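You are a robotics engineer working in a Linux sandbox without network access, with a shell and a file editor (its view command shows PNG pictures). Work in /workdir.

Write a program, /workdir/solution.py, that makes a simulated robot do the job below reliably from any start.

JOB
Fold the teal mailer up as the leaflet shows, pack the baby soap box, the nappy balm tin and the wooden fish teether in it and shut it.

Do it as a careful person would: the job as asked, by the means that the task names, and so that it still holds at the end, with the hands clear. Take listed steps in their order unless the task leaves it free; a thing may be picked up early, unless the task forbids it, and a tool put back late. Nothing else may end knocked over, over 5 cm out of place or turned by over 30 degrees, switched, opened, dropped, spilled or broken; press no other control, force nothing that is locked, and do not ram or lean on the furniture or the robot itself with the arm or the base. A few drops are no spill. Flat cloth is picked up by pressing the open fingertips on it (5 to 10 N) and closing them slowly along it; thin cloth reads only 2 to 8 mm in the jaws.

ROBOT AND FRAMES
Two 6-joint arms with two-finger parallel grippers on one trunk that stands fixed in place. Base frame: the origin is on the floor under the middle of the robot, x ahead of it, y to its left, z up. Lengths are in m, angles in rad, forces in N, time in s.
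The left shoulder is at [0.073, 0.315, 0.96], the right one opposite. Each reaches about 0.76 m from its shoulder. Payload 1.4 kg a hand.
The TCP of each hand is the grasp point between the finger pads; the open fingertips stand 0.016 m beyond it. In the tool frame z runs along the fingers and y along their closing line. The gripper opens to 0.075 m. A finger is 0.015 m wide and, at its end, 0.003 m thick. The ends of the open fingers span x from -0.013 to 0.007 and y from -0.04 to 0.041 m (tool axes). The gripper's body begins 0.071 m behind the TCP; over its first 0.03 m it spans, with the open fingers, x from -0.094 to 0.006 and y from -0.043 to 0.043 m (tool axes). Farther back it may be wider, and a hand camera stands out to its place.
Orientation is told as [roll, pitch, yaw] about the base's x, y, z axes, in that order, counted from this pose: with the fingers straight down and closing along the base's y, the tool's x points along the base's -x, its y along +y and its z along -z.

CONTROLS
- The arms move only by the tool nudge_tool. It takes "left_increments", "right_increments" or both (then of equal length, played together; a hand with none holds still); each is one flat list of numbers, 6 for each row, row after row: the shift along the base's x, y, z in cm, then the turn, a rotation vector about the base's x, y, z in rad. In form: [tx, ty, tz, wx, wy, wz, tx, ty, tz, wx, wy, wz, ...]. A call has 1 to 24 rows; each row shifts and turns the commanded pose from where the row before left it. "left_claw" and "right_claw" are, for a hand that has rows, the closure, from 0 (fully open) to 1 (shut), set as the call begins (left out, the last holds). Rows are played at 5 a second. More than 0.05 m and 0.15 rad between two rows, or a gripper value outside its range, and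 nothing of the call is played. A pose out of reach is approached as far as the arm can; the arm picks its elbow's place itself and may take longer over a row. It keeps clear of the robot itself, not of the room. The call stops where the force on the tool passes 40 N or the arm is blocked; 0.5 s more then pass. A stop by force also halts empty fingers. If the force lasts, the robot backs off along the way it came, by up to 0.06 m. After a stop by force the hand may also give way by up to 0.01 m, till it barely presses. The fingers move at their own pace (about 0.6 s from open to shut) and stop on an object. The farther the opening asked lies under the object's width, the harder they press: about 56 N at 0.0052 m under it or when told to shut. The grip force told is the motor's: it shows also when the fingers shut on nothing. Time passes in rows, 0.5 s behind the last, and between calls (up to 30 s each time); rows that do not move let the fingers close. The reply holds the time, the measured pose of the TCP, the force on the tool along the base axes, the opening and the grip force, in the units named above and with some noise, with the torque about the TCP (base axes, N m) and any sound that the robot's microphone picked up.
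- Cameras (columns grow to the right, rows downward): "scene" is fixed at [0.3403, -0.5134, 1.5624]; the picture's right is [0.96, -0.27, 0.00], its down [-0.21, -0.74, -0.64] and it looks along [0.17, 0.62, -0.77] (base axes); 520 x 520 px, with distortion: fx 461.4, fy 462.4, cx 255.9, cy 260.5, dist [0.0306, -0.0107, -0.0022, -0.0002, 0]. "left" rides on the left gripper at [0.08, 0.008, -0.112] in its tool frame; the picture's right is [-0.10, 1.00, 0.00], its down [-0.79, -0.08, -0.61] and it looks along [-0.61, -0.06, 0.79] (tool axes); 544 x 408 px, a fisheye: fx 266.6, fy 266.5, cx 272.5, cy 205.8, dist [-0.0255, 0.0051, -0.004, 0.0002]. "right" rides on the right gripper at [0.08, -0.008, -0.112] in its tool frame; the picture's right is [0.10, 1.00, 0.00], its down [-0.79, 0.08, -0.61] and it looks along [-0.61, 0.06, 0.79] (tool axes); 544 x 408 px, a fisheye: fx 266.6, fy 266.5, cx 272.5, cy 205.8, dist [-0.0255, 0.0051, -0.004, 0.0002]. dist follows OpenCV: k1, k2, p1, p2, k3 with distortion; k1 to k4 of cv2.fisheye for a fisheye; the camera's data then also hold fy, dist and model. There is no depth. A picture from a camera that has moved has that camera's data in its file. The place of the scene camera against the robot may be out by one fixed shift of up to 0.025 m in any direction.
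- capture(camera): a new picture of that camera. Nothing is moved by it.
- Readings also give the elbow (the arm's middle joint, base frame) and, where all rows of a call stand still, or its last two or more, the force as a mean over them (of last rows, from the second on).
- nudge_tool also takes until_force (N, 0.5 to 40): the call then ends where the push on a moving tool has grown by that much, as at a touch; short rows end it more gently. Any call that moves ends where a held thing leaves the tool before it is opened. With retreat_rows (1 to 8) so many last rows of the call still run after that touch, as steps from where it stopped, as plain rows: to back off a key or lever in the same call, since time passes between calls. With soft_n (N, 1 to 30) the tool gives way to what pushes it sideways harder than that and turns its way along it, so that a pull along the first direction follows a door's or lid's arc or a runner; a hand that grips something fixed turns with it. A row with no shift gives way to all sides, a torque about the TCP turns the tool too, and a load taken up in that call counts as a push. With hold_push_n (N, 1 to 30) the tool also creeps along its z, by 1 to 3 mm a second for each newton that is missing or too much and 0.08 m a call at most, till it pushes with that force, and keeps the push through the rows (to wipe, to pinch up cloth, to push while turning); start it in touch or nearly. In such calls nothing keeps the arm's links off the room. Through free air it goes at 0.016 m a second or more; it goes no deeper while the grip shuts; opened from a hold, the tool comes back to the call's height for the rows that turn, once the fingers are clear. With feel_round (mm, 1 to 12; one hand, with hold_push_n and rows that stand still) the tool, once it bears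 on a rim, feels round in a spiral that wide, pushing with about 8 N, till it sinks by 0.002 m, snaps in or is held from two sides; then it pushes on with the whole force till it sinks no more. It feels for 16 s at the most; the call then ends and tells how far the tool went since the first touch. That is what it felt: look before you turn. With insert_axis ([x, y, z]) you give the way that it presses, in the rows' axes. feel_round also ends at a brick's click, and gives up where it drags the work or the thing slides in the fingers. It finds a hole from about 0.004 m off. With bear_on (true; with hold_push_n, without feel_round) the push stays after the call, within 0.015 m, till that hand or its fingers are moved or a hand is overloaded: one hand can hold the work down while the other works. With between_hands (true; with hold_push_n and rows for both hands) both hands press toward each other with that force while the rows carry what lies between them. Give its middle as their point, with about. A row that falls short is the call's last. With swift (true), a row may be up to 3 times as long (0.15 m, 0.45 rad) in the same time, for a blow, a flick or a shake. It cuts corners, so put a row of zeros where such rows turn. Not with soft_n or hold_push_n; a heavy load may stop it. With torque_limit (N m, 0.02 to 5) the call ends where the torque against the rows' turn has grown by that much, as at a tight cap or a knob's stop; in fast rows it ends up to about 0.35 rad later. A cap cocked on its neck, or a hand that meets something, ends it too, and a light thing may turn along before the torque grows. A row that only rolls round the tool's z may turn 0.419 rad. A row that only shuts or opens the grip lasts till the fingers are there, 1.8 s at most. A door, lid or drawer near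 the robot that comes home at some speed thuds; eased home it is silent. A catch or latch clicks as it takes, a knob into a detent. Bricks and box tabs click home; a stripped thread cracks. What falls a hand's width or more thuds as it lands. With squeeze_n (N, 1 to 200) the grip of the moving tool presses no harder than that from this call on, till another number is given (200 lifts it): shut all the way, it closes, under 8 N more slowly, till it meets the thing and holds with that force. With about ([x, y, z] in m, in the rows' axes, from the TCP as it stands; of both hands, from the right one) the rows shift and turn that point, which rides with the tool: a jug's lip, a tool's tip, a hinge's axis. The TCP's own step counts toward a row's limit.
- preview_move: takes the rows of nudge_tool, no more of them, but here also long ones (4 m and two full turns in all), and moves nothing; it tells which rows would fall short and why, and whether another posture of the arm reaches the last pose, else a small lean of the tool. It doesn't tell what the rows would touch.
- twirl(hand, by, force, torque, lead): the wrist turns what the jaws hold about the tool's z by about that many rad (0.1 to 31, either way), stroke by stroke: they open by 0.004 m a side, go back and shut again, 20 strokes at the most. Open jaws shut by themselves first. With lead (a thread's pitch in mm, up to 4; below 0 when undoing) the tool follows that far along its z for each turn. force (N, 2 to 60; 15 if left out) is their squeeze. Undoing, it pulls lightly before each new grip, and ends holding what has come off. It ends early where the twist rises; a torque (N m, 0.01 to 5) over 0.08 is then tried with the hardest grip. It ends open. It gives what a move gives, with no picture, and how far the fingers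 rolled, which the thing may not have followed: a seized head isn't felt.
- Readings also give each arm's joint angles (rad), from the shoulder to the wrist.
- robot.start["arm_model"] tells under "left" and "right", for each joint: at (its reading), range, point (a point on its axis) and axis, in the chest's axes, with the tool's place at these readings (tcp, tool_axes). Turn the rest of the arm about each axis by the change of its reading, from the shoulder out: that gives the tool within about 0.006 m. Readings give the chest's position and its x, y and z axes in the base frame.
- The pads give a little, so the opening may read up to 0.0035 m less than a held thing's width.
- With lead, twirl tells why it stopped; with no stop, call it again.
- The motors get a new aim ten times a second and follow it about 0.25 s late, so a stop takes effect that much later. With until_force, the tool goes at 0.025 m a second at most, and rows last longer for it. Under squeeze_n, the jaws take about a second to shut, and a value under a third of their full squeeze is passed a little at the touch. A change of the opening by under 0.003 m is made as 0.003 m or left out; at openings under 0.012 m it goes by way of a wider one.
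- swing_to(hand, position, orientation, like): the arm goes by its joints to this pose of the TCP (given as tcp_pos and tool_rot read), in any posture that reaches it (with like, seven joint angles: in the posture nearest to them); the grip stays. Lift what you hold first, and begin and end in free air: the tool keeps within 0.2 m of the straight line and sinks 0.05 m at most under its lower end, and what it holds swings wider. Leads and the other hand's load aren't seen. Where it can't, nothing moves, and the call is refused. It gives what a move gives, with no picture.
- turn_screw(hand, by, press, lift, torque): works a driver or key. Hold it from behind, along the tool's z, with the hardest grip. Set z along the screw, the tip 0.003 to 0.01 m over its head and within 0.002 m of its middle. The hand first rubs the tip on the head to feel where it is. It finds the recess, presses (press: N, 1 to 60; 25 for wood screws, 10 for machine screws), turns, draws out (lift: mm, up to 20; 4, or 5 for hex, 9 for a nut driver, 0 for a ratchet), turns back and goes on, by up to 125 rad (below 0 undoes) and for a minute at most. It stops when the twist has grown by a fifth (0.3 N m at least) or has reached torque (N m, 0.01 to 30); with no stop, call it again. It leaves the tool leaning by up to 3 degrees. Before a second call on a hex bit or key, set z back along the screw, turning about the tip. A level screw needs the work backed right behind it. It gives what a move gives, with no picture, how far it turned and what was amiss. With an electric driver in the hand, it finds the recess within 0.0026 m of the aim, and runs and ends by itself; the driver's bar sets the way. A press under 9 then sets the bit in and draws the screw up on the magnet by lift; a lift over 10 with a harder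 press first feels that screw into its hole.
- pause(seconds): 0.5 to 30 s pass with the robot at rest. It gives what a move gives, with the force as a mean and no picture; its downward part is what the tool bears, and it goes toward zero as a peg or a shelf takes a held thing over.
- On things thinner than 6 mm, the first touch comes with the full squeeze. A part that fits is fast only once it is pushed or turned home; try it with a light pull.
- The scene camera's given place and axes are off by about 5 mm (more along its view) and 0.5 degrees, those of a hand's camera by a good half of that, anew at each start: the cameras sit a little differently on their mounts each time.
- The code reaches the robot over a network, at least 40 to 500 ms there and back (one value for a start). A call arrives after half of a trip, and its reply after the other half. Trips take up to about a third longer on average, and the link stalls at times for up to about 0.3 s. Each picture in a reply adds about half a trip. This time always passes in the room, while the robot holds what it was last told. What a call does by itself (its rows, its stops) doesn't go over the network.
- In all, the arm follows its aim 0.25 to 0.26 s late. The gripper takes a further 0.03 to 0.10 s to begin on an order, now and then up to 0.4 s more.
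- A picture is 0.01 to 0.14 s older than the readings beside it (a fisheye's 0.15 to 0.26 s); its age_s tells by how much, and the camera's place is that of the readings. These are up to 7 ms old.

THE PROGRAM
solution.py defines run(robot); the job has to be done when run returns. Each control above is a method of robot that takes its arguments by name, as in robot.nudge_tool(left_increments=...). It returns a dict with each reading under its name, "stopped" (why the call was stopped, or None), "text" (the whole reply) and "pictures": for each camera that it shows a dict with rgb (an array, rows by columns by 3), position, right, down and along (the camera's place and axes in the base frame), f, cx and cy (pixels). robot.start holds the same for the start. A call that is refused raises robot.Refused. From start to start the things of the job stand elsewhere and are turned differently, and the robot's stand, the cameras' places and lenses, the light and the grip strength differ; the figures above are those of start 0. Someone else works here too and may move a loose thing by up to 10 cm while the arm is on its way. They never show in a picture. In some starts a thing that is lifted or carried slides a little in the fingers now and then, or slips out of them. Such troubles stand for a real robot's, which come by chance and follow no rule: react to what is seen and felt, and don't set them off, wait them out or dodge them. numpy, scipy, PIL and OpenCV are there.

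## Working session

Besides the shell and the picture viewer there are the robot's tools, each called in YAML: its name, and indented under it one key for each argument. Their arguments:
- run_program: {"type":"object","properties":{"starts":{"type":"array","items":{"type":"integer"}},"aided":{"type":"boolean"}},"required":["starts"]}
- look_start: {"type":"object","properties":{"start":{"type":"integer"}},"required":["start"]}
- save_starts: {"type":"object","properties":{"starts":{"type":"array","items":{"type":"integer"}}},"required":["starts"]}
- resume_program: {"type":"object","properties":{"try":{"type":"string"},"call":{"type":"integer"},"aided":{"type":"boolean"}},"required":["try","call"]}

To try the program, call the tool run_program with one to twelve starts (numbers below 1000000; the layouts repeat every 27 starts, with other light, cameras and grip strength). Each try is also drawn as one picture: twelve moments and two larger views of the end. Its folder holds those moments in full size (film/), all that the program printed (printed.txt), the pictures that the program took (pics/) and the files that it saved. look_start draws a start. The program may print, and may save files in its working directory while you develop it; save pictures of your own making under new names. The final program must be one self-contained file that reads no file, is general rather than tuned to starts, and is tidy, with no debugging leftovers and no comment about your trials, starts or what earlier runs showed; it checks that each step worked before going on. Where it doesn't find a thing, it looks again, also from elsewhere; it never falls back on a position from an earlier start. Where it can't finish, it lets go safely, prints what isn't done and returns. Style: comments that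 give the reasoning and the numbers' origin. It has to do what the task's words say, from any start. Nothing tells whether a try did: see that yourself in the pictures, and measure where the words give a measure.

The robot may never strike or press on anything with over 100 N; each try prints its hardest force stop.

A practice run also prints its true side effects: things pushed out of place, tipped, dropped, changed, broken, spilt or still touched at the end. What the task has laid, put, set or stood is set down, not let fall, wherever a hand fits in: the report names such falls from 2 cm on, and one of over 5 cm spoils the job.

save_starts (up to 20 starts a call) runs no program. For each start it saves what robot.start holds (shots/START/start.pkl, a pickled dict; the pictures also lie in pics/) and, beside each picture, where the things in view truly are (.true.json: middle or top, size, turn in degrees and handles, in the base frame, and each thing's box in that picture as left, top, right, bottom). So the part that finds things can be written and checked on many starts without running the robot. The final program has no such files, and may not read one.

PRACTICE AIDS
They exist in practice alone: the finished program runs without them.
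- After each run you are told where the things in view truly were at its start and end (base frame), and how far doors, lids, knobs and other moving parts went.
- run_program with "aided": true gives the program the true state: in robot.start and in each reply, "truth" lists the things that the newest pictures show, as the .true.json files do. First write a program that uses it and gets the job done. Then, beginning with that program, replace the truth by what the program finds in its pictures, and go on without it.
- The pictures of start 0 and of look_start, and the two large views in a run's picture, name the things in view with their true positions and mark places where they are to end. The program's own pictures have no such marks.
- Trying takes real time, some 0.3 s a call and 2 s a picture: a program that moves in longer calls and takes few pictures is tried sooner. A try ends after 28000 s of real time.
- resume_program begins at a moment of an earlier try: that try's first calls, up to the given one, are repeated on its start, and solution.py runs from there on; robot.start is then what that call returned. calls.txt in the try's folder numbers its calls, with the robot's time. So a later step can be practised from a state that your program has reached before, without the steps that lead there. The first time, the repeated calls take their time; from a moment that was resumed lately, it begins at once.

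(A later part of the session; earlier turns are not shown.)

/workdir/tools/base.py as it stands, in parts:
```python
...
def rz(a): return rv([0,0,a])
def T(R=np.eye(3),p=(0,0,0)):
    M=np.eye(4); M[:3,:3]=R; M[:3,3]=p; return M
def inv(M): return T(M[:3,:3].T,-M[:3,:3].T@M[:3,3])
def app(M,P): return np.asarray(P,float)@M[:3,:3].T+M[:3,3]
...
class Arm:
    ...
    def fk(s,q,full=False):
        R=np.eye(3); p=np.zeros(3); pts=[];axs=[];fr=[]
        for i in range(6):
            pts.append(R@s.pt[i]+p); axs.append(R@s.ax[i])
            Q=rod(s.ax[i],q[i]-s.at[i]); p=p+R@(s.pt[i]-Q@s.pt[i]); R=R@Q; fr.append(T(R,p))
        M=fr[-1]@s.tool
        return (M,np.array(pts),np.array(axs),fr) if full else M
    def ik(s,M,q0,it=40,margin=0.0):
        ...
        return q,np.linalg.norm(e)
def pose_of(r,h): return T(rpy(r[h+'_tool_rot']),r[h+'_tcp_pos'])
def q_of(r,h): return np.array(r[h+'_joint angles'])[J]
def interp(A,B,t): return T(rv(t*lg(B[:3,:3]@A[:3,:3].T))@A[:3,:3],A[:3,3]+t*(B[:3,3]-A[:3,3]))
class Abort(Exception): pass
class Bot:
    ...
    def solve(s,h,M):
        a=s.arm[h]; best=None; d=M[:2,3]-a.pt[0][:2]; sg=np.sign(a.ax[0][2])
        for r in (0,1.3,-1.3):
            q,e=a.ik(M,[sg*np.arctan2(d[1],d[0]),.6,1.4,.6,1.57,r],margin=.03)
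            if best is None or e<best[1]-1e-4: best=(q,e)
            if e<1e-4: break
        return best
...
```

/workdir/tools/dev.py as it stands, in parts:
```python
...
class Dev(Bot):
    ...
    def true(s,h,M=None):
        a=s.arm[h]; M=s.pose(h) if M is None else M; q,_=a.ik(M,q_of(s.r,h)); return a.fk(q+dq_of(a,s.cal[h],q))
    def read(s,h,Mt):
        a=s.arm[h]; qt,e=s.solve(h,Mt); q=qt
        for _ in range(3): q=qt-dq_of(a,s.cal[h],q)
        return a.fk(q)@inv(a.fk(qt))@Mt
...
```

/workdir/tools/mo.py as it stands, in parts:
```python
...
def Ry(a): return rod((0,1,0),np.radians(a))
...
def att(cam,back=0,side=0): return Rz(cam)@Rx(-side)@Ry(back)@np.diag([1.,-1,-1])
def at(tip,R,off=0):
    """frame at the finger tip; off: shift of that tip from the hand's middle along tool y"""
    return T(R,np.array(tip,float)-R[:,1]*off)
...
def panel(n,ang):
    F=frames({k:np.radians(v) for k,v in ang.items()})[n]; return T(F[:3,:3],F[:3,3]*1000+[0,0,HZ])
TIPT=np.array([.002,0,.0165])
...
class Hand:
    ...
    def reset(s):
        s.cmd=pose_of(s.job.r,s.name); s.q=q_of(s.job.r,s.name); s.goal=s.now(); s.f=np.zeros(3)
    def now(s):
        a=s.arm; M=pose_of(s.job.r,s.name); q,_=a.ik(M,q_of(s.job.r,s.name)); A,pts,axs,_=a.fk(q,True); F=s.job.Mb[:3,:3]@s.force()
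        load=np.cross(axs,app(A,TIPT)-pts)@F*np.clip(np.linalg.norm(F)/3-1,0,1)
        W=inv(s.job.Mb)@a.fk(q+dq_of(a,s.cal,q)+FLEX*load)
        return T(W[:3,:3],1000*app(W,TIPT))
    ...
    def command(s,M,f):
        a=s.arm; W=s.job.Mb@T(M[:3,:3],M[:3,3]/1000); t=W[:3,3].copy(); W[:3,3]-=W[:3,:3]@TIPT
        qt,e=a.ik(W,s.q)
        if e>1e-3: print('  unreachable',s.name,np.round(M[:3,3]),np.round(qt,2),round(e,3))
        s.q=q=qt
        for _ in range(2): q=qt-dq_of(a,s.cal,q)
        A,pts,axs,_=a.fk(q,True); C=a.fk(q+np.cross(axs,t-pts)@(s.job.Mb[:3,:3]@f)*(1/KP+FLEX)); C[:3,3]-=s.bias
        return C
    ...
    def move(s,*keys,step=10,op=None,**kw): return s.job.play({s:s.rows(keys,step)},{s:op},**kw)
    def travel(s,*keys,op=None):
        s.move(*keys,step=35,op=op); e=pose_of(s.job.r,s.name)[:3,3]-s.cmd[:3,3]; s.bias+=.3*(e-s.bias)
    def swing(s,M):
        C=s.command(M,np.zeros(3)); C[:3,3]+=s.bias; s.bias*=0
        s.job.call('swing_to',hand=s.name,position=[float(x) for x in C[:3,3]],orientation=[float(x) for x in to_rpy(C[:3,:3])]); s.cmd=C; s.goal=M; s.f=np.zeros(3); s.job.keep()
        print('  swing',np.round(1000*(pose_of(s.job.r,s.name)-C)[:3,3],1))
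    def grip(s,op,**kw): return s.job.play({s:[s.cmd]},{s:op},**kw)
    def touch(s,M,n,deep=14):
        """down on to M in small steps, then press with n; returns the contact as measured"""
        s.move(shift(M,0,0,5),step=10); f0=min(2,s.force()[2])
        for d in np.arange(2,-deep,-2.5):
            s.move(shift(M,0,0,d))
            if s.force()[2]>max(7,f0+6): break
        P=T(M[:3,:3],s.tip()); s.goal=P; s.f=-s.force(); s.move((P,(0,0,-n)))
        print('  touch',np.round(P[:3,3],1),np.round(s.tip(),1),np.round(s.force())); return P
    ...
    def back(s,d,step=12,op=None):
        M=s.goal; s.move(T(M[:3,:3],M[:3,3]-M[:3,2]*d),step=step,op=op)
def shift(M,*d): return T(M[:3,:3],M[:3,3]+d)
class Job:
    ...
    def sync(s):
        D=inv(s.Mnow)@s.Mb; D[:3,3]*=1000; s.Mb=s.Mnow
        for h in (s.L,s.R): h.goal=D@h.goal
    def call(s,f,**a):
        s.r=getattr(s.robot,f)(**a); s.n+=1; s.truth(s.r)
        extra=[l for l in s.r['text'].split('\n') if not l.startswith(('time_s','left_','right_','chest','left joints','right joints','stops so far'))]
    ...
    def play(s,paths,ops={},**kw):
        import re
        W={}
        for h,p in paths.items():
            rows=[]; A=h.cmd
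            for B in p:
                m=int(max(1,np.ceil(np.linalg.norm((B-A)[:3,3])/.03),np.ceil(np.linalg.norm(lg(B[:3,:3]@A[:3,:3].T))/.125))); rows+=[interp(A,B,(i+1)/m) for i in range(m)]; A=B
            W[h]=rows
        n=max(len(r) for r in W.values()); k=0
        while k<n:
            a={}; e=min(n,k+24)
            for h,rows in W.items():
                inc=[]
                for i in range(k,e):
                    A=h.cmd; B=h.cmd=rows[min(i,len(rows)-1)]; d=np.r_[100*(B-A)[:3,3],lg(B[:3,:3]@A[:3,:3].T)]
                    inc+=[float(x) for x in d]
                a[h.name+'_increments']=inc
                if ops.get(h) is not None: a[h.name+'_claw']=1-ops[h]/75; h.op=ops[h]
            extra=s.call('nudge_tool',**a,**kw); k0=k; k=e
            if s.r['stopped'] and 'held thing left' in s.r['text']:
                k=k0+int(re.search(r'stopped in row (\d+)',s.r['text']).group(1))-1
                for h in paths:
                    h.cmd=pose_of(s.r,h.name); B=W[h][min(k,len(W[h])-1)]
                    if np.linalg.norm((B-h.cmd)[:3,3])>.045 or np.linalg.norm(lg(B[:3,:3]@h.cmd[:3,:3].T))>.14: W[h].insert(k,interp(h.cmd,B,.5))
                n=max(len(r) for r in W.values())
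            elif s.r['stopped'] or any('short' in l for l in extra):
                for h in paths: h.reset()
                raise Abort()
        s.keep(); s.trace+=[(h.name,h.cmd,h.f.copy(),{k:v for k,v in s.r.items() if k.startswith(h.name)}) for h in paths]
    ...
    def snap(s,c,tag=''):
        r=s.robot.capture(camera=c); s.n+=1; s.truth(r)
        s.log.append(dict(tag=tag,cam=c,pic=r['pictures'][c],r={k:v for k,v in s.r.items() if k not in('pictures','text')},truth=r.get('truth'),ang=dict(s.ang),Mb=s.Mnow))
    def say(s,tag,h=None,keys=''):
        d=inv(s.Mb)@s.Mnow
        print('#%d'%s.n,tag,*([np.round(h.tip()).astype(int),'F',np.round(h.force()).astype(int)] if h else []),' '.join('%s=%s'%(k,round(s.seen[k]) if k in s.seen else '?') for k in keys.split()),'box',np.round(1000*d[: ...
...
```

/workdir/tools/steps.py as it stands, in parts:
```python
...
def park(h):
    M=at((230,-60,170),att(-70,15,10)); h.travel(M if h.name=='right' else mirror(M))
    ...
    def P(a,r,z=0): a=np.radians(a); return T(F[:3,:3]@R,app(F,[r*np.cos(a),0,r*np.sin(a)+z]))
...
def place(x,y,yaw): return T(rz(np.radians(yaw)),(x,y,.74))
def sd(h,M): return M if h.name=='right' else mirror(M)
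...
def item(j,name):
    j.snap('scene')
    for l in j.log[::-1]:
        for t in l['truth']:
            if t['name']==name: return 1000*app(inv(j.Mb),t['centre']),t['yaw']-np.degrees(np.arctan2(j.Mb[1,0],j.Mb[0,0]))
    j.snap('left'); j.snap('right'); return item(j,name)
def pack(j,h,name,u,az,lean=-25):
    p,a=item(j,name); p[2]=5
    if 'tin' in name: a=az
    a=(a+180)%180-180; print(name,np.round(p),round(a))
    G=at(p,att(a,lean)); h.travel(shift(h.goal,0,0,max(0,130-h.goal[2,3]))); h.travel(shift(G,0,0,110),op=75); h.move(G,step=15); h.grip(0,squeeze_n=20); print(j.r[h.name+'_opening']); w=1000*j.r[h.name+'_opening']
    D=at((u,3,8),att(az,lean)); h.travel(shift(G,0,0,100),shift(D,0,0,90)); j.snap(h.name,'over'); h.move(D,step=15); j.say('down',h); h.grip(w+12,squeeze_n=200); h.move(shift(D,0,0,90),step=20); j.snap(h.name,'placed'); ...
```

```bash
cd /workdir; python3 - <<'E'
s=open('tools/base.py').read()
s=s.replace("def pose_of(r,h)",'''def _solve(s,M):
    """closed form; returns q and the margin (rad to the nearest limit, <0 if out of reach)"""
    if not hasattr(s,'g'):
        M0,p,ax,_=s.fk(np.zeros(6),True); w=np.array([p[5][0],p[4][1],p[4][2]]); d=p[3]-p[2]
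        s.g=(p[0],p[1][0]-p[0][0],p[1][2],p[2][2]-p[1][2],np.hypot(d[0],d[2]),np.arctan2(d[0],d[2]),w[2]-p[3][2],app(inv(M0),w),np.sign(ax[0][2]))
    o,r2,z2,a,b,off,c,w,sg=s.g; W=app(M,w); az=np.arctan2(W[1]-o[1],W[0]-o[0]); R=rz(-az)@M[:3,:3]; z=R[:,2]
    p4=np.arctan2(z[0],z[2])%(2*np.pi); q5=np.arccos(np.clip(sg*z[1],-1,1))
    x=np.hypot(*(W-o)[:2])-r2-c*np.sin(p4); y=W[2]-z2-c*np.cos(p4); d=np.hypot(x,y)
    bend=np.arccos(np.clip((d*d-a*a-b*b)/(2*a*b),-1,1)); q2=np.arctan2(x,y)-np.arctan2(b*np.sin(bend),a+b*np.cos(bend)); q3=bend-off
    x0=np.array([np.cos(p4),0,-np.sin(p4)]); q6=sg*np.arctan2(np.cross(x0,R[:,0])@z,x0@R[:,0])
    q=np.array([sg*az,q2,q3,p4-q2-q3,q5,q6]); return q,min(np.minimum(q-s.rng[:,0],s.rng[:,1]-q).min(),8*(a+b-d))
Arm.solve=_solve
def pose_of(r,h)''')
open('tools/base.py','w').write(s)
s=open('tools/mo.py').read()
s=s.replace("""                for h in paths:
                    h.cmd=pose_of(s.r,h.name); B=W[h]""","""                for h in (s.L,s.R):
                    W.setdefault(h,[h.cmd]*(k+1))
                    h.cmd=pose_of(s.r,h.name); B=W[h]""")
s=s.replace("for h in paths: h.reset()","for h in (s.L,s.R): h.reset()")
s=s.replace("""        qt,e=a.ik(W,s.q)
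        if e>1e-3: print('  unreachable',s.name,np.round(M[:3,3]),np.round(qt,2),round(e,3))
""","""        qt,e=a.solve(W)
        if e<-.1: print('  unreachable',s.name,np.round(M[:3,3]),np.round(qt,2),round(e,3)); raise Abort()
""")
s=s.replace("    def swing(s,M):","""    def world(s,M): W=s.job.Mb@T(M[:3,:3],M[:3,3]/1000); W[:3,3]-=W[:3,:3]@TIPT; return W
    def reach(s,*Ms): return min(s.arm.solve(s.world(M))[1] for M in Ms)
    def fly(s,M,op=None):
        q0=s.arm.solve(s.world(s.goal))[0]; q1=s.arm.solve(s.world(M))[0]; n=int(np.abs(q1-q0).max()/.3)+1; keys=[]; z=min(s.goal[2,3],M[2,3])
        for i in range(1,n):
            W=inv(s.job.Mb)@s.arm.fk(q0+(q1-q0)*i/n); K=T(W[:3,:3],1000*app(W,TIPT)); K[2,3]=max(K[2,3],z); keys.append(K)
        s.travel(*keys,M,op=op)
    def swing(s,M):""")
open('tools/mo.py','w').write(s)
s=open('tools/steps.py').read()
s=s.replace("""    if 'tin' in name: a=az
    a=(a+180)%180-180; print(name,np.round(p),round(a))
    G=at(p,att(a,lean)); h.travel(shift(h.goal,0,0,max(0,130-h.goal[2,3]))); h.travel(shift(G,0,0,110),op=75);""","""    a=max(range(0,360,15) if 'tin' in name else (a,a+180),key=lambda a:h.reach(at(p,att(a,lean)),at(p+[0,0,100],att(a,lean))))
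    G=at(p,att(a,lean)); print(name,np.round(p),round(a),h.reach(G,shift(G,0,0,100))); h.travel(shift(h.goal,0,0,max(0,110-h.goal[2,3]))); h.fly(shift(G,0,0,100),op=75);""")
s=s.replace("h.travel(shift(G,0,0,100),shift(D,0,0,90));","h.travel(shift(G,0,0,100)); h.fly(shift(D,0,0,90));")
open('tools/steps.py','w').write(s)
E
python3 - <<'E'
import sys,glob; sys.path.insert(0,'/workdir/tools')
from mo import *
st=pickle.load(open('/workdir/shots/9/start.pkl','rb')); A={h:Arm(st,h) for h in('left','right')}
rng=np.random.default_rng(0)
for h,a in A.items():
    e=[]
    for _ in range(200):
        q=rng.uniform([-1,0,.5,-1,.3,-2],[1,1.2,2,1.2,2.8,2]); e.append(np.abs(a.solve(a.fk(q))[0]-q))
    print(h,np.percentile(e,90,axis=0))
for k in range(27):
    d={}
    for f in glob.glob('/workdir/shots/%d/**/*.true.json'%k,recursive=True):
        x=json.load(open(f))
        for t in (x if isinstance(x,list) else x['things']): d[t['name']]=t
    o=[]
    for n in ('baby soap box','nappy balm tin','wooden fish teether'):
        t=d[n]; a=A['left' if t['centre'][1]>0 else 'right']; row=[]
        for lean in (-40,-25,-10,10,30):
            def m(az):
                R=att(az,lean); return min(a.solve(T(R,np.r_[t['centre'][:2],z]-R@TIPT))[1] for z in(.745,.80))
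            row.append(max(m(az) for az in (range(0,360,15) if 'tin' in n else (t['yaw'],t['yaw']+180))))
        o.append(' '.join('%4.1f'%x if x>0.05 else '   -' for x in row))
    print('%2d'%k,' | '.join(o))
E
```

```text
left [0.0002 0.0004 0.0008 0.0005 0.0002 0.0002]
right [0.0001 0.0005 0.0009 0.0006 0.0001 0.0002]
 0  0.3  0.2  0.5  0.8  1.0 |  0.4  0.4  0.4  0.3  1.1 |  0.3  0.3  0.5  0.8  0.9
 1    -    -    -    -    - |  0.7  0.5  0.5  0.6  1.2 |  0.5  0.6  0.6  0.6  0.5
 2    -    -  0.1  0.7  1.1 |    -    -    -    -    - |    -    -    -    -  0.2
 3    -    -    -    -    - |  0.8  0.8  0.8  0.6  0.6 |    -    -  0.3  0.9  0.9
 4    -    -    -  0.4  1.1 |  0.4  0.3  0.2  0.1  0.8 |    -  0.2  0.5  0.9  0.8
 5  0.6  0.6  0.6  0.6  0.5 |  0.8  0.7  0.7  1.0  0.8 |    -    -  0.2  0.8  1.0
 6  0.8  0.8  0.8  0.7  0.5 |  0.8  0.7  0.7  0.9  1.0 |    -    -    -  0.5  1.2
 7    -    -  0.3  0.9  0.8 |  0.6  0.6  0.6  0.7  1.2 |    -    -    -  0.6  1.1
 8    -    -    -    -  0.4 |  0.7  0.7  0.6  0.8  1.1 |  0.5  0.4  0.6  0.8  0.8
 9    -    -  0.2  0.7  1.1 |  0.6  0.6  0.6  0.7  1.2 |  0.1  0.4  0.7  0.6  0.2
10  0.7  0.6  0.7  0.8  0.7 |  0.7  0.6  0.6  0.8  1.1 |    -    -    -  0.6  1.2
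11    -    -    -  0.6  1.2 |  0.6  0.6  0.6  0.6  1.2 |  0.1  0.4  0.6  0.8  0.5
12  0.5  0.4  0.6  0.8  0.8 |  0.7  0.7  0.6  0.9  1.0 |    -    -    -    -  0.7
13  0.3  0.4  0.5  0.5  0.4 |  0.4  0.5  0.5  0.4  1.1 |    -    -    -    -    -
14    -    -    -    -  0.1 |  0.5  0.6  0.5  0.5  1.2 |  0.7  0.8  0.8  0.6  0.4
15    -    -    -    -    - |  0.5  0.5  0.5  0.4  1.1 |  0.6  0.5  0.4  0.6  0.7
16  0.5  0.6  0.6  0.6  0.4 |  0.1    -    -    -  0.1 |    -  0.1  0.5  0.9  0.9
17    -    -    -  0.3  0.8 |  0.1    -    -    -  0.2 |  0.6  0.7  0.7  0.5  0.3
18    -    -  0.1  0.5  1.0 |  0.7  0.7  0.7  0.9  0.9 |    -    -  0.3  0.8  0.9
19    -    -  0.1  0.7  1.2 |  0.2  0.1    -    -  0.3 |    -  0.1  0.4  0.9  0.8
20  0.7  0.8  0.6  0.5  0.4 |  0.7  0.5  0.6  0.8  1.1 |    -  0.2  0.5  1.0  0.6
21    -    -    -    -    - |  0.4  0.4  0.3  0.1  0.8 |  0.3  0.3  0.3  0.6  0.9
22  0.2  0.2  0.1    -  0.3 |  0.5  0.6  0.5  0.5  1.2 |    -    -    -  0.4  0.8
23  0.3  0.2  0.2  0.6  0.9 |  0.8  0.8  0.8  0.9  0.8 |  0.3  0.3  0.5  0.8  0.9
24  0.3  0.3  0.2  0.6  0.8 |  0.3  0.3  0.2    -  0.8 |  0.1  0.1  0.3  0.7  1.0
25  0.4  0.3  0.3  0.2  0.4 |  0.4  0.4  0.3  0.2  0.9 |    -  0.1  0.4  0.8  0.9
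26  0.6  0.5  0.5  0.6  0.6 |  0.4  0.3  0.2    -  0.7 |    -    -    -  0.2  0.9
```

```bash
cd /workdir; python3 - <<'E'
s=open('tools/steps.py').read()
a=s.index("def pack(")
s=s[:a]+'''def pack(j,h,name,u,az=-90):
    p,a=item(j,name); p[2]=5
    for lean in (-25,10,30):
        b=max(range(0,360,15) if 'tin' in name else (a,a+180),key=lambda a:h.reach(at(p,att(a,lean)),at(p+[0,0,100],att(a,lean))))
        G=at(p,att(b,lean))
        if h.reach(G,shift(G,0,0,100))>.2: break
    print(name,np.round(p),round(b),lean); h.travel(shift(h.goal,0,0,max(0,110-h.goal[2,3]))); h.fly(shift(G,0,0,100),op=75); h.move(G,step=15); h.grip(0,squeeze_n=20); print(j.r[h.name+'_opening']); w=1000*j.r[h.name+'_opening']
    h.travel(shift(G,0,0,100))
    if lean!=-25:
        p=np.array([-230 if h.name=='left' else 230,-30,5]); G=at(p,att(az,lean)); h.fly(shift(G,0,0,80)); h.move(G,step=15); h.grip(w+14); G=at(p,att(az,-25)); h.move(G); h.grip(0); h.travel(shift(G,0,0,100))
    D=at((u,3,8),att(az,-25)); h.fly(shift(D,0,0,90)); j.snap(h.name,'over'); h.move(D,step=15); j.say('down',h); h.grip(w+12,squeeze_n=200); h.move(shift(D,0,0,90),step=20); j.snap(h.name,'placed'); print(item(j,name))
'''
open('tools/steps.py','w').write(s)
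E
cat > solution.py <<'E'
import sys; sys.path.insert(0,'/workdir/tools')
from steps import *
@guarded
def run(j,L,R):
    j.snap('scene'); j.sync()
    for h in (L,R):
        h.cmd=pose_of(j.r,h.name); h.cmd[2,3]+=.002; h.bias*=0
    R.goal=R.now(); park(R); L.goal=L.now(); L.f*=0; L.grip(24); L.back(50); j.snap('scene'); j.sync()
    pack(j,L,'baby soap box',-42); park(L); j.snap('scene'); j.sync()
    pack(j,R,'wooden fish teether',42)
    S=at((0,3,9),att(-90,-25)); R.move(shift(S,0,0,80),op=0,step=20); R.move(S,step=15); R.grip(64); R.grip(50); R.move(shift(S,0,0,90),step=20); j.snap('right','spread'); park(R); j.snap('scene'); j.sync()
    pack(j,L,'nappy balm tin',0); park(L); j.snap('scene'); j.say('end',None,'F B lid wL wR tuck')
E
```

```text
(no output)
```

resume_program:
  try: "068_start9"
  call: 254
  aided: true

```text
start 9: the program ran to its end; ended at 366 s after 20 calls; force stops 0; side effects: none; picture: runs/069_start9/film.png
truly, at the start (base frame, m): teal mailer middle [0.333, 0.003, 0.741], turned -91.0 degrees; baby soap box middle [0.469, 0.451, 0.749], turned 64.0 degrees; teal mailer inside top [0.337, 0.003, 0.743], turned -91.0 degrees; nappy balm tin middle [0.491, 0.267, 0.749], turned -99.0 degrees; wooden fish teether middle [0.286, -0.413, 0.749], turned 152.0 degrees; teal mailer right outer wall middle [0.33, -0.13, 0.741], turned to -0.0 degrees (shut 90.0, open 0.0); teal mailer right wall top middle [0.329, -0.162, 0.741], turned to 0.0 degrees (shut 90.0, open 0.0); teal mailer right front ear middle [0.249, -0.119, 0.741], turned to -0.0 degrees (shut 90.0, open 0.0); teal mailer right back ear middle [0.412, -0.123, 0.741], turned to 0.0 degrees (shut 90.0, open 0.0); teal mailer right inner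 wall middle [0.329, -0.194, 0.741], turned to 0.0 degrees (shut 90.0, open 0.0); teal mailer front wall middle [0.25, 0.005, 0.741], turned to 0.0 degrees (shut 90.0, open 0.0); teal mailer back wall middle [0.416, 0.001, 0.741], turned to -0.0 degrees (shut 90.0, open 0.0); teal mailer left wall top middle [0.337, 0.167, 0.741], turned to 0.0 degrees (shut 90.0, open 0.0); teal mailer left outer wall middle [0.336, 0.135, 0.741], turned to -0.0 degrees (shut 90.0, open 0.0); teal mailer left front ear middle [0.254, 0.128, 0.741], turned to -0.0 degrees (shut 90.0, open 0.0); teal mailer left inner wall middle [0.338, 0.199, 0.741], turned to 0.0 degrees (shut 90.0, open 0.0)
truly, at the end (base frame, m): teal mailer middle [0.405, -0.018, 0.741], turned -91.0 degrees; baby soap box middle [0.551, 0.408, 0.749], turned 54.0 degrees; teal mailer inside top [0.409, -0.018, 0.743], turned -91.0 degrees; nappy balm tin middle [0.491, 0.267, 0.749], turned -99.0 degrees; wooden fish teether middle [0.286, -0.413, 0.749], turned 152.0 degrees; teal mailer left wall top middle [0.406, 0.083, 0.8], turned to 86.3 degrees (shut 90.0, open 0.0); teal mailer left lid wing middle [0.486, 0.095, 0.846], turned to 1.1 degrees (shut 90.0, open 0.0); teal mailer left outer wall middle [0.406, 0.086, 0.771], turned to 89.5 degrees (shut 90.0, open 0.0); teal mailer left inner wall middle [0.406, 0.079, 0.771], turned to 92.9 degrees (shut 90.0, open 0.0); teal mailer right wall top middle [0.404, -0.118, 0.799], turned to 92.6 degrees (shut 90.0, open 0.0); teal mailer right lid wing middle [0.482, -0.131, 0.847], turned to 5.8 degrees (shut 90.0, open 0.0); teal mailer right front ear middle [0.373, -0.117, 0.769], turned to 89.5 degrees (shut 90.0, open 0.0); teal mailer right outer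 wall middle [0.404, -0.121, 0.771], turned to 89.5 degrees (shut 90.0, open 0.0); teal mailer right inner wall middle [0.404, -0.114, 0.771], turned to 86.7 degrees (shut 90.0, open 0.0); teal mailer right back ear middle [0.434, -0.118, 0.769], turned to 89.5 degrees (shut 90.0, open 0.0); teal mailer front wall middle [0.35, -0.017, 0.77], turned to 89.1 degrees (shut 90.0, open 0.0)
truly, parts that move: teal mailer right outer wall turns from 90 (shut) to 0 (open) degrees: -0 at the start, -0 to 90.5 on the way, 89.5 at the end; teal mailer right wall top turns from 90 (shut) to 0 (open) degrees: 0 at the start, 0 to 99.4 on the way, 92.6 at the end; teal mailer right front ear turns from 90 (shut) to 0 (open) degrees: -0 at the start, -0 to 92.3 on the way, 89.5 at the end; teal mailer right back ear turns from 90 (shut) to 0 (open) degrees: 0 at the start, 0 to 89.5 on the way, 89.5 at the end; teal mailer right inner wall turns from 90 (shut) to 0 (open) degrees: 0 at the start, 0 to 109.1 on the way, 86.7 at the end; teal mailer front wall turns from 90 (shut) to 0 (open) degrees: 0 at the start, 0 to 89.1 on the way, 89.1 at the end; teal mailer back wall turns from 90 (shut) to 0 (open) degrees: -0 at the start, -0 to 89.3 on the way, 89.3 at the end; teal mailer left wall top turns from 90 (shut) to 0 (open) degrees: 0 at the start, 0 to 86.4 on the way, 86.3 at the end
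state 330.2_0.3467_0.0317_0.7966_0.3815_-0.1243_0.8355.pkl 0.0002 330.4
baby soap box [-469.   60.    5.] 335 10
0.0
  unreachable left [-173.  -13.  102.] [0.31 1.08 0.83 1.64 1.45 0.28] -0.104
ABORT at [('solution.py', 9), ('steps.py', 110)]
calls 20 {'F': 89, 'B': 89, 'lid': -28, 'eFR': 90, 'eBR': 90, 'oR': 90, 'tR': 93, 'iR': 87, 'wR': 6, 'eFL': 90, 'eBL': 90, 'oL': 90, 'tL': 86, 'iL': 93, 'wL': 1}
```

```bash
cd /workdir; python3 - <<'E'
s=open('tools/steps.py').read()
a=s.index("def pack(")
s=s[:a]+'''def pack(j,h,name,u,az=-90,lean=28):
    h.travel(shift(h.goal,0,0,max(0,110-h.goal[2,3])))
    for k in range(2):
        p,a=item(j,name); p[2]=5
        b=max(range(0,360,15) if 'tin' in name else (a,a+180),key=lambda a:h.reach(at(p,att(a,lean)),at(p+[0,0,100],att(a,lean))))
        G=at(p,att(b,lean)); print(name,np.round(p),round(b),h.reach(G)); h.fly(shift(G,0,0,70),op=75); j.snap(h.name,'item')
    h.move(G,step=15); h.grip(0,squeeze_n=20); print(j.r[h.name+'_opening']); w=1000*j.r[h.name+'_opening']
    h.travel(shift(G,0,0,100))
    D=at((u,3,8),att(az,lean)); h.fly(shift(D,0,0,90)); j.snap(h.name,'over'); h.move(D,step=15); j.say('down',h); h.grip(w+12,squeeze_n=200); h.move(shift(D,0,0,90),step=20); j.snap(h.name,'placed'); print(item(j,name))
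'''
open('tools/steps.py','w').write(s)
E
sed -i 's/att(-90,-25)/att(-90,28)/' solution.py
```

```text
(no output)
```

resume_program:
  try: "068_start9"
  call: 254
  aided: true

```text
start 9: the program ran to its end; ended at 378 s after 36 calls; force stops 0; side effects: none; picture: runs/070_start9/film.png
truly, at the start (base frame, m): teal mailer middle [0.333, 0.003, 0.741], turned -91.0 degrees; baby soap box middle [0.469, 0.451, 0.749], turned 64.0 degrees; teal mailer inside top [0.337, 0.003, 0.743], turned -91.0 degrees; nappy balm tin middle [0.491, 0.267, 0.749], turned -99.0 degrees; wooden fish teether middle [0.286, -0.413, 0.749], turned 152.0 degrees; teal mailer right outer wall middle [0.33, -0.13, 0.741], turned to -0.0 degrees (shut 90.0, open 0.0); teal mailer right wall top middle [0.329, -0.162, 0.741], turned to 0.0 degrees (shut 90.0, open 0.0); teal mailer right front ear middle [0.249, -0.119, 0.741], turned to -0.0 degrees (shut 90.0, open 0.0); teal mailer right back ear middle [0.412, -0.123, 0.741], turned to 0.0 degrees (shut 90.0, open 0.0); teal mailer right inner wall middle [0.329, -0.194, 0.741], turned to 0.0 degrees (shut 90.0, open 0.0); teal mailer front wall middle [0.25, 0.005, 0.741], turned to 0.0 degrees (shut 90.0, open 0.0); teal mailer back wall middle [0.416, 0.001, 0.741], turned to -0.0 degrees (shut 90.0, open 0.0); teal mailer left wall top middle [0.337, 0.167, 0.741], turned to 0.0 degrees (shut 90.0, open 0.0); teal mailer left outer wall middle [0.336, 0.135, 0.741], turned to -0.0 degrees (shut 90.0, open 0.0); teal mailer left front ear middle [0.254, 0.128, 0.741], turned to -0.0 degrees (shut 90.0, open 0.0); teal mailer left inner wall middle [0.338, 0.199, 0.741], turned to 0.0 degrees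 (shut 90.0, open 0.0)
truly, at the end (base frame, m): teal mailer middle [0.409, -0.085, 0.741], turned -90.0 degrees; baby soap box middle [0.415, 0.029, 0.764], turned 0.0 degrees; teal mailer inside top [0.413, -0.085, 0.743], turned -90.0 degrees; nappy balm tin middle [0.491, 0.267, 0.749], turned -99.0 degrees; wooden fish teether middle [0.286, -0.413, 0.749], turned 152.0 degrees; teal mailer right front ear middle [0.379, -0.186, 0.769], turned to 89.5 degrees (shut 90.0, open 0.0); teal mailer left wall top middle [0.409, 0.015, 0.8], turned to 85.5 degrees (shut 90.0, open 0.0); teal mailer left lid wing middle [0.489, 0.028, 0.846], turned to -1.3 degrees (shut 90.0, open 0.0); teal mailer right outer wall middle [0.41, -0.189, 0.771], turned to 89.5 degrees (shut 90.0, open 0.0); teal mailer right wall top middle [0.41, -0.186, 0.799], turned to 92.4 degrees (shut 90.0, open 0.0); teal mailer right inner wall middle [0.41, -0.182, 0.771], turned to 86.9 degrees (shut 90.0, open 0.0); teal mailer left outer wall middle [0.409, 0.018, 0.771], turned to 89.5 degrees (shut 90.0, open 0.0); teal mailer left inner wall middle [0.409, 0.011, 0.772], turned to 93.7 degrees (shut 90.0, open 0.0); teal mailer right lid wing middle [0.488, -0.198, 0.847], turned to 5.8 degrees (shut 90.0, open 0.0); teal mailer front wall middle [0.355, -0.086, 0.77], turned to 89.4 degrees (shut 90.0, open 0.0); teal mailer lid middle [0.489, -0.085, 0.845], turned to -27.9 degrees (shut 90.0, open 0.0)
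truly, parts that move: teal mailer right outer wall turns from 90 (shut) to 0 (open) degrees: -0 at the start, -0 to 89.5 on the way, 89.5 at the end; teal mailer right wall top turns from 90 (shut) to 0 (open) degrees: 0 at the start, 0 to 92.6 on the way, 92.4 at the end; teal mailer right front ear turns from 90 (shut) to 0 (open) degrees: -0 at the start, -0 to 89.5 on the way, 89.5 at the end; teal mailer right back ear turns from 90 (shut) to 0 (open) degrees: 0 at the start, 0 to 89.5 on the way, 89.5 at the end; teal mailer right inner wall turns from 90 (shut) to 0 (open) degrees: 0 at the start, 0 to 86.9 on the way, 86.9 at the end; teal mailer front wall turns from 90 (shut) to 0 (open) degrees: 0 at the start, 0 to 89.4 on the way, 89.4 at the end; teal mailer back wall turns from 90 (shut) to 0 (open) degrees: -0 at the start, -0 to 89.6 on the way, 89.1 at the end; teal mailer left wall top turns from 90 (shut) to 0 (open) degrees: 0 at the start, 0 to 86.6 on the way, 85.5 at the end
state 330.2_0.3467_0.0317_0.7966_0.3815_-0.1243_0.8355.pkl 0.0002 330.4
baby soap box [-469.   60.    5.] 335 1.178642099963942
baby soap box [-427.  142.    5.] 325 0.7257690529181113
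0.0476
  ! ['stopped in row 6 (left hand): the held thing left the tool; the commanded pose is now the measured one']
#19 down [-41   5  11] F [2 1 0]  box [68  5] 1
(array([-46.6665,   9.5528,  24.    ]), np.float64(90.54334735407623))
wooden fish teether [ 328. -123.    5.] 242 0.2864538518764088
wooden fish teether [ 328. -123.    5.] 242 0.2864538518764088
  ! ["right hand out of reach, approached as far as the arm can: row 2 (row 2: the arm would meet the robot's body; short by 0.006 m and 0.0 rad)"]
ABORT at [('solution.py', 10), ('steps.py', 106)]
calls 36 {'F': 89, 'B': 89, 'lid': -28, 'eFR': 90, 'eBR': 90, 'oR': 90, 'tR': 92, 'iR': 87, 'wR': 6, 'eFL': 90, 'eBL': 90, 'oL': 90, 'tL': 86, 'iL': 94, 'wL': -1}
```

```bash
cd /workdir; python3 - <<'E'
s=open('tools/steps.py').read()
s=s.replace("h.fly(shift(D,0,0,90)); j.snap(h.name,'over');","h.fly(sd(h,at((240,-40,110),att(az,lean)))); h.travel(shift(D,0,-30,100)); j.snap(h.name,'over'); j.sync(); h.move(shift(D,0,0,70));")
s=s.replace("h.move(shift(D,0,0,90),step=20); j.snap(h.name,'placed'); print(item(j,name))","h.move(shift(D,0,0,60),shift(D,0,-30,100),step=20); j.snap(h.name,'placed'); print(item(j,name))")
s=s.replace("""        b=max(range(0,360,15) if 'tin' in name else (a,a+180),key=lambda a:h.reach(at(p,att(a,lean)),at(p+[0,0,100],att(a,lean))))
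""","""        b,lean=max([(b,l) for l in (28,15) for b in (range(0,360,15) if 'tin' in name else (a,a+180))],key=lambda x:min(.3+x[1]/1000,h.reach(at(p,att(*x)),at(p+[0,0,100],att(*x)))))
""")
open('tools/steps.py','w').write(s)
s=open('tools/mo.py').read()
s=s.replace("    def reach(s,*Ms): return min(s.arm.solve(s.world(M))[1] for M in Ms)","""    def reach(s,*Ms):
        out=[]
        for M in Ms:
            W=s.world(M); P=app(W,[[.08,0,-.112],[-.044,0,-.19],[-.09,0,-.08]]); out+=[s.arm.solve(W)[1],8*np.maximum(P[:,0]-.19,P[:,2]-.92).min()]
        return min(out)""")
open('tools/mo.py','w').write(s)
E
```

```text
(no output)
```

resume_program:
  try: "068_start9"
  call: 254
  aided: true

```text
start 9: the program ran to its end; ended at 381 s after 37 calls; force stops 0; side effects: none; picture: runs/071_start9/film.png
truly, at the start (base frame, m): teal mailer middle [0.333, 0.003, 0.741], turned -91.0 degrees; baby soap box middle [0.469, 0.451, 0.749], turned 64.0 degrees; teal mailer inside top [0.337, 0.003, 0.743], turned -91.0 degrees; nappy balm tin middle [0.491, 0.267, 0.749], turned -99.0 degrees; wooden fish teether middle [0.286, -0.413, 0.749], turned 152.0 degrees; teal mailer right outer wall middle [0.33, -0.13, 0.741], turned to -0.0 degrees (shut 90.0, open 0.0); teal mailer right wall top middle [0.329, -0.162, 0.741], turned to 0.0 degrees (shut 90.0, open 0.0); teal mailer right front ear middle [0.249, -0.119, 0.741], turned to -0.0 degrees (shut 90.0, open 0.0); teal mailer right back ear middle [0.412, -0.123, 0.741], turned to 0.0 degrees (shut 90.0, open 0.0); teal mailer right inner wall middle [0.329, -0.194, 0.741], turned to 0.0 degrees (shut 90.0, open 0.0); teal mailer front wall middle [0.25, 0.005, 0.741],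 turned to 0.0 degrees (shut 90.0, open 0.0); teal mailer back wall middle [0.416, 0.001, 0.741], turned to -0.0 degrees (shut 90.0, open 0.0); teal mailer left wall top middle [0.337, 0.167, 0.741], turned to 0.0 degrees (shut 90.0, open 0.0); teal mailer left outer wall middle [0.336, 0.135, 0.741], turned to -0.0 degrees (shut 90.0, open 0.0); teal mailer left front ear middle [0.254, 0.128, 0.741], turned to -0.0 degrees (shut 90.0, open 0.0); teal mailer left inner wall middle [0.338, 0.199, 0.741], turned to 0.0 degrees (shut 90.0, open 0.0)
truly, at the end (base frame, m): teal mailer middle [0.405, -0.018, 0.741], turned -91.0 degrees; baby soap box middle [0.412, 0.025, 0.752], turned -1.0 degrees; teal mailer inside top [0.409, -0.018, 0.743], turned -91.0 degrees; nappy balm tin middle [0.491, 0.267, 0.749], turned -99.0 degrees; wooden fish teether middle [0.286, -0.413, 0.749], turned 152.0 degrees; teal mailer left wall top middle [0.406, 0.083, 0.8], turned to 86.3 degrees (shut 90.0, open 0.0); teal mailer left lid wing middle [0.486, 0.095, 0.846], turned to 1.1 degrees (shut 90.0, open 0.0); teal mailer left outer wall middle [0.406, 0.086, 0.771], turned to 89.5 degrees (shut 90.0, open 0.0); teal mailer left inner wall middle [0.406, 0.079, 0.771], turned to 92.9 degrees (shut 90.0, open 0.0); teal mailer front wall middle [0.35, -0.017, 0.77], turned to 89.2 degrees (shut 90.0, open 0.0); teal mailer lid middle [0.484, -0.018, 0.846], turned to -27.9 degrees (shut 90.0, open 0.0); teal mailer tuck flap middle [0.522, -0.019, 0.914], turned to 0.1 degrees (shut 90.0, open 0.0); teal mailer back wall middle [0.459, -0.018, 0.771], turned to 89.3 degrees (shut 90.0, open 0.0); teal mailer right outer wall middle [0.404, -0.121, 0.771], turned to 89.5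 degrees (shut 90.0, open 0.0); teal mailer right wall top middle [0.404, -0.118, 0.799], turned to 92.6 degrees (shut 90.0, open 0.0); teal mailer right inner wall middle [0.404, -0.114, 0.771], turned to 86.7 degrees (shut 90.0, open 0.0)
truly, parts that move: teal mailer right outer wall turns from 90 (shut) to 0 (open) degrees: -0 at the start, -0 to 89.5 on the way, 89.5 at the end; teal mailer right wall top turns from 90 (shut) to 0 (open) degrees: 0 at the start, 0 to 92.6 on the way, 92.6 at the end; teal mailer right front ear turns from 90 (shut) to 0 (open) degrees: -0 at the start, -0 to 89.5 on the way, 89.5 at the end; teal mailer right back ear turns from 90 (shut) to 0 (open) degrees: 0 at the start, 0 to 89.5 on the way, 89.5 at the end; teal mailer right inner wall turns from 90 (shut) to 0 (open) degrees: 0 at the start, 0 to 86.7 on the way, 86.7 at the end; teal mailer front wall turns from 90 (shut) to 0 (open) degrees: 0 at the start, 0 to 89.2 on the way, 89.2 at the end; teal mailer back wall turns from 90 (shut) to 0 (open) degrees: -0 at the start, -0 to 89.3 on the way, 89.3 at the end; teal mailer left wall top turns from 90 (shut) to 0 (open) degrees: 0 at the start, 0 to 86.3 on the way, 86.3 at the end
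state 330.2_0.3467_0.0317_0.7966_0.3815_-0.1243_0.8355.pkl 0.0002 330.4
baby soap box [-469.   60.    5.] 335 1.178642099963942
baby soap box [-427.  142.    5.] 325 0.7257690529181113
0.0479
#20 down [-42   3  14] F [-3 -5 11]  box [0 0] 0
(array([-42.6383,   6.5909,  12.    ]), np.float64(89.54334735407623))
wooden fish teether [ 397. -115.    5.] 243 0.0008918697424471489
wooden fish teether [ 397. -115.    5.] 243 0.0008918697424471489
  ! ["right hand out of reach, approached as far as the arm can: row 5 (row 5: the arm would meet the robot's body; short by 0.009 m and 0.0 rad)"]
ABORT at [('solution.py', 10), ('steps.py', 106)]
calls 37 {'F': 89, 'B': 89, 'lid': -28, 'eFR': 90, 'eBR': 90, 'oR': 90, 'tR': 93, 'iR': 87, 'wR': 6, 'eFL': 90, 'eBL': 90, 'oL': 90, 'tL': 86, 'iL': 93, 'wL': 1}
```

```bash
cd /workdir; python3 - <<'E'
s=open('tools/steps.py').read()
s=s.replace("for l in (28,15) for b in","for l in (28,0) for b in")
s=s.replace("    D=at((u,3,8),att(az,lean));","""    if lean<18:
        p=np.array([-230 if h.name=='left' else 230,-10,5]); G=at(p,att(az,lean)); h.fly(shift(G,0,0,80)); h.move(G,step=15); h.grip(w+14); lean=28; G=at(p,att(az,lean)); h.move(G); h.grip(0); h.travel(shift(G,0,0,100))
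    D=at((u,3,10),att(az,lean));""")
open('tools/steps.py','w').write(s)
E
cat > solution.py <<'E'
import sys; sys.path.insert(0,'/workdir/tools')
from steps import *
@guarded
def run(j,L,R):
    j.snap('scene'); j.sync()
    pack(j,R,'wooden fish teether',42)
    S=at((0,3,9),att(-90,28)); R.move(shift(S,0,-20,80),op=0,step=20); R.move(S,step=15); R.grip(64); R.grip(50); R.move(shift(S,0,-20,90),step=20); j.snap('right','spread'); park(R); j.snap('scene'); j.sync()
    pack(j,L,'nappy balm tin',0); park(L); j.snap('scene'); j.say('end',None,'F B lid wL wR tuck')
E
sed -n '278,290p' runs/071_start9/calls.txt | tr '\n' ';'
```

```text
278 368.9 s capture;279 372.2 s nudge_tool;280 372.4 s capture;281 373.5 s nudge_tool;282 373.7 s capture;283 376.2 s nudge_tool;284 376.4 s capture;285 376.8 s capture;286 377.9 s nudge_tool;287 378.1 s capture;288 380.0 s nudge_tool;289 380.2 s capture;290 380.6 s capture;
```

resume_program:
  try: "071_start9"
  call: 284
  aided: true

```text
start 9: the program ran to its end; ended at 459 s after 55 calls; force stops 0; side effects: none; picture: runs/072_start9/film.png
truly, at the start (base frame, m): teal mailer middle [0.333, 0.003, 0.741], turned -91.0 degrees; baby soap box middle [0.469, 0.451, 0.749], turned 64.0 degrees; teal mailer inside top [0.337, 0.003, 0.743], turned -91.0 degrees; nappy balm tin middle [0.491, 0.267, 0.749], turned -99.0 degrees; wooden fish teether middle [0.286, -0.413, 0.749], turned 152.0 degrees; teal mailer right outer wall middle [0.33, -0.13, 0.741], turned to -0.0 degrees (shut 90.0, open 0.0); teal mailer right wall top middle [0.329, -0.162, 0.741], turned to 0.0 degrees (shut 90.0, open 0.0); teal mailer right front ear middle [0.249, -0.119, 0.741], turned to -0.0 degrees (shut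 90.0, open 0.0); teal mailer right back ear middle [0.412, -0.123, 0.741], turned to 0.0 degrees (shut 90.0, open 0.0); teal mailer right inner wall middle [0.329, -0.194, 0.741], turned to 0.0 degrees (shut 90.0, open 0.0); teal mailer front wall middle [0.25, 0.005, 0.741], turned to 0.0 degrees (shut 90.0, open 0.0); teal mailer back wall middle [0.416, 0.001, 0.741], turned to -0.0 degrees (shut 90.0, open 0.0); teal mailer left wall top middle [0.337, 0.167, 0.741], turned to 0.0 degrees (shut 90.0, open 0.0); teal mailer left outer wall middle [0.336, 0.135, 0.741], turned to -0.0 degrees (shut 90.0, open 0.0); teal mailer left front ear middle [0.254, 0.128, 0.741], turned to -0.0 degrees (shut 90.0, open 0.0); teal mailer left inner wall middle [0.338, 0.199, 0.741], turned to 0.0 degrees (shut 90.0, open 0.0)
truly, at the end (base frame, m): teal mailer middle [0.405, -0.017, 0.741], turned -91.0 degrees; baby soap box middle [0.414, 0.043, 0.752], turned -6.0 degrees; teal mailer inside top [0.409, -0.017, 0.743], turned -91.0 degrees; nappy balm tin middle [0.404, -0.017, 0.752], turned -10.0 degrees; wooden fish teether middle [0.41, -0.076, 0.752], turned 178.0 degrees; teal mailer left wall top middle [0.406, 0.083, 0.8], turned to 86.3 degrees (shut 90.0, open 0.0); teal mailer right wall top middle [0.404, -0.117, 0.799], turned to 92.6 degrees (shut 90.0, open 0.0); teal mailer right lid wing middle [0.482, -0.131, 0.847], turned to 5.8 degrees (shut 90.0, open 0.0); teal mailer left lid wing middle [0.486, 0.095, 0.846], turned to 1.1 degrees (shut 90.0, open 0.0); teal mailer left outer wall middle [0.406, 0.086, 0.771], turned to 89.5 degrees (shut 90.0, open 0.0); teal mailer right outer wall middle [0.404, -0.121, 0.771], turned to 89.5 degrees (shut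 90.0, open 0.0); teal mailer left inner wall middle [0.406, 0.079, 0.771], turned to 92.9 degrees (shut 90.0, open 0.0); teal mailer right inner wall middle [0.404, -0.114, 0.771], turned to 86.7 degrees (shut 90.0, open 0.0); teal mailer front wall middle [0.35, -0.017, 0.77], turned to 89.2 degrees (shut 90.0, open 0.0); teal mailer lid middle [0.485, -0.018, 0.846], turned to -27.9 degrees (shut 90.0, open 0.0); teal mailer tuck flap middle [0.522, -0.019, 0.914], turned to 0.1 degrees (shut 90.0, open 0.0)
truly, parts that move: teal mailer right outer wall turns from 90 (shut) to 0 (open) degrees: -0 at the start, -0 to 89.5 on the way, 89.5 at the end; teal mailer right wall top turns from 90 (shut) to 0 (open) degrees: 0 at the start, 0 to 92.6 on the way, 92.6 at the end; teal mailer right front ear turns from 90 (shut) to 0 (open) degrees: -0 at the start, -0 to 89.5 on the way, 89.5 at the end; teal mailer right back ear turns from 90 (shut) to 0 (open) degrees: 0 at the start, 0 to 89.5 on the way, 89.5 at the end; teal mailer right inner wall turns from 90 (shut) to 0 (open) degrees: 0 at the start, 0 to 86.7 on the way, 86.7 at the end; teal mailer front wall turns from 90 (shut) to 0 (open) degrees: 0 at the start, 0 to 89.2 on the way, 89.2 at the end; teal mailer back wall turns from 90 (shut) to 0 (open) degrees: -0 at the start, -0 to 89.3 on the way, 89.3 at the end; teal mailer left wall top turns from 90 (shut) to 0 (open) degrees: 0 at the start, 0 to 86.3 on the way, 86.3 at the end
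state 376.2_0.3491_0.2135_0.9250_0.2873_-0.4110_0.8347.pkl 0.0007 376.8
wooden fish teether [ 397. -115.    5.] 243 0.2170407020560292
wooden fish teether [ 397. -115.    5.] 243 0.2170407020560292
0.0378
#22 down [42  3 12] F [1 0 1]  box [0 0] 0
(array([42.2744,  5.4065, 12.    ]), np.float64(268.54436132685396))
nappy balm tin [-285.   83.    5.] 180 0.4458143285162184
nappy balm tin [-285.   83.    5.] 180 0.4458143285162184
0.0479
#49 down [ 0  3 12] F [ 1 -1  2]  box [0 0] 0
(array([-0.3904, -1.0038, 12.    ]), np.float64(80.54862277960346))
#55 end F=89 B=? lid=-28 wL=1 wR=6 tuck=0 box [0 0] 0
calls 55 {'F': 89, 'B': 89, 'lid': -28, 'eFR': 90, 'eBR': 90, 'oR': 90, 'tR': 93, 'iR': 87, 'wR': 6, 'eFL': 90, 'eBL': 90, 'oL': 90, 'tL': 86, 'iL': 93, 'wL': 1}
```

```bash
cd /workdir; cat >> tools/steps.py <<'E'
def LF(lid): return panel('lid',dict(B=89,lid=lid))@T(p=(0,111.9,0))
def LP(lid,u,s,n,back=60,skew=0): return LF(lid)@at((u,s,n),Ry(-skew)@att(0,back,90))
def WS(w,op,lid=8,d=38,s=58,back=62,skew=0):
    a=np.radians(w); M=LP(lid,92.3+d*np.cos(a)+3*np.sin(a),s,d*np.sin(a)-3*np.cos(a),back,skew); y=M[:3,1]*np.sign(M[:3,1]@LF(lid)[:3,2])
    return shift(M,*(-y*op/2))
def TK(t,lid=8,u=20,a=40):
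    return at(app(panel('tuck',dict(B=89,lid=lid,tuck=t)),(u,216.6+a,-3)),att(-90,np.interp(t,[0,60,130],[15,20,45]),15))
def wallhold(j,h,n=14):
    M=sd(h,at((100,-22,61),att(-90,10,35))); h.fly(shift(M,0,0,40),op=0); h.touch(M,n)
def wing(j,h,pinch):
    S=lambda M: sd(h,M); K='lid wL wR tuck'
    h.fly(S(WS(-14,50,d=80)),op=50); h.move(S(WS(-28,50,d=40))); j.snap(h.name,'wing0'); j.say('behind',h,K)
    h.move(*[S(WS(w,50)) for w in (0,25,50,75,100)]); j.snap('scene'); j.say('w100',h,K)
    h.move(S(WS(125,50)),S(WS(145,50))); j.snap('scene'); j.say('w145',h,K)
    h.move(S(LP(8,66,54,6,62)),op=16,step=5); j.snap('scene'); j.say('op16',h,K)
    if pinch: h.move(S(LP(8,76,52,2,62))); h.grip(0); print(j.r[h.name+'_opening']); j.snap('scene'); j.say('pinch',h,K)
def unwing(j,h):
    S=lambda M: sd(h,M); h.move(S(LP(8,84,56,14,62)),op=44); h.move(S(LP(8,125,70,20,62)),S(LP(8,170,100,30,62))); j.snap('scene'); j.say('free',h,'lid wL wR tuck')
E
python3 - <<'E'
import sys; sys.path.insert(0,'/workdir/tools')
from steps import *
st=pickle.load(open('/workdir/shots/9/start.pkl','rb')); a=Arm(st,'right'); Mb=place(.405,0,-90)
def ck(tag,M):
    W=Mb@T(M[:3,:3],M[:3,3]/1000); W[:3,3]-=W[:3,:3]@TIPT; q,m=a.solve(W); print(tag,np.round(M[:3,3]),np.round(q,2),round(m,2))
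for lid in(-28,-10): ck('hook',at(app(LF(lid),(70,120,0)),att(-25,55,0)))
for b in (50,60,70): ck('pinch',LP(8,70,120,0,b))
for b in (55,62,70):
  for w in (-28,50,145): ck('w%d %d'%(w,b),WS(w,50,back=b))
ck('app',WS(-14,50,d=80)); ck('app',WS(-14,50,d=80,skew=10));ck('app',WS(-14,50,d=80,skew=-10))
for t in(-25,60,130): ck('t',TK(t))
ck('st',at((30,40,135),att(0,25,0))); ck('st',at((30,-40,80),att(0,25,-15)))
E
```

```text
hook [ 70. 113. 164.] [ 0.28  0.47  1.73  0.19  0.91 -0.58] 0.87
hook [ 70.  78. 177.] [ 0.31  0.33  1.88  0.17  0.92 -0.56] 0.89
pinch [ 70.  40. 178.] [ 0.32  0.35  1.74  0.59  0.79 -1.12] 0.75
pinch [ 70.  40. 178.] [ 0.25  0.35  1.84  0.44  0.6  -1.12] 0.57
pinch [ 70.  40. 178.] [ 0.2   0.38  1.93  0.25  0.42 -1.07] 0.38
w-28 55 [124.  93. 122.] [ 0.12  0.61  1.61  0.63  0.64 -1.36] 0.6
w50 55 [119.  46. 117.] [ 0.15  0.46  1.89  0.47  0.65 -1.32] 0.61
w145 55 [ 63.  49. 117.] [ 0.29  0.48  1.87  0.3   0.7  -1.11] 0.67
w-28 62 [124.  93. 122.] [ 0.08  0.64  1.63  0.59  0.51 -1.4 ] 0.47
w50 62 [119.  46. 117.] [ 0.11  0.49  1.91  0.42  0.51 -1.35] 0.48
w145 62 [ 63.  49. 117.] [ 0.25  0.5   1.92  0.18  0.57 -1.1 ] 0.54
w-28 70 [124.  93. 122.] [ 0.05  0.69  1.64  0.57  0.36 -1.44] 0.32
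w50 70 [119.  46. 117.] [ 0.07  0.54  1.92  0.38  0.36 -1.38] 0.33
w145 70 [ 63.  49. 117.] [ 0.21  0.54  1.98  0.01  0.43 -1.05] 0.39
app [169.  95. 123.] [-0.02  0.69  1.54  0.83  0.49 -1.61] 0.44
app [174.  94. 123.] [-0.03  0.55  1.82  0.39  0.51 -1.26] 0.47
app [165.  94. 123.] [-0.01  0.86  1.23  1.26  0.52 -1.94] 0.12
t [ 20.  57. 200.] [0.52 0.67 1.03 1.07 1.48 0.58] 0.32
t [ 20.   7. 182.] [0.61 0.4  1.54 0.77 1.57 0.66] 0.77
t [ 20.  13. 136.] [0.74 0.25 2.1  0.03 1.92 0.71] 0.96
st [ 30.  40. 135.] [ 0.55  0.67  1.28  0.95  1.2  -0.98] 0.55
st [ 30. -40.  80.] [ 0.74  0.34  2.09  0.24  1.42 -0.85] 0.97
```

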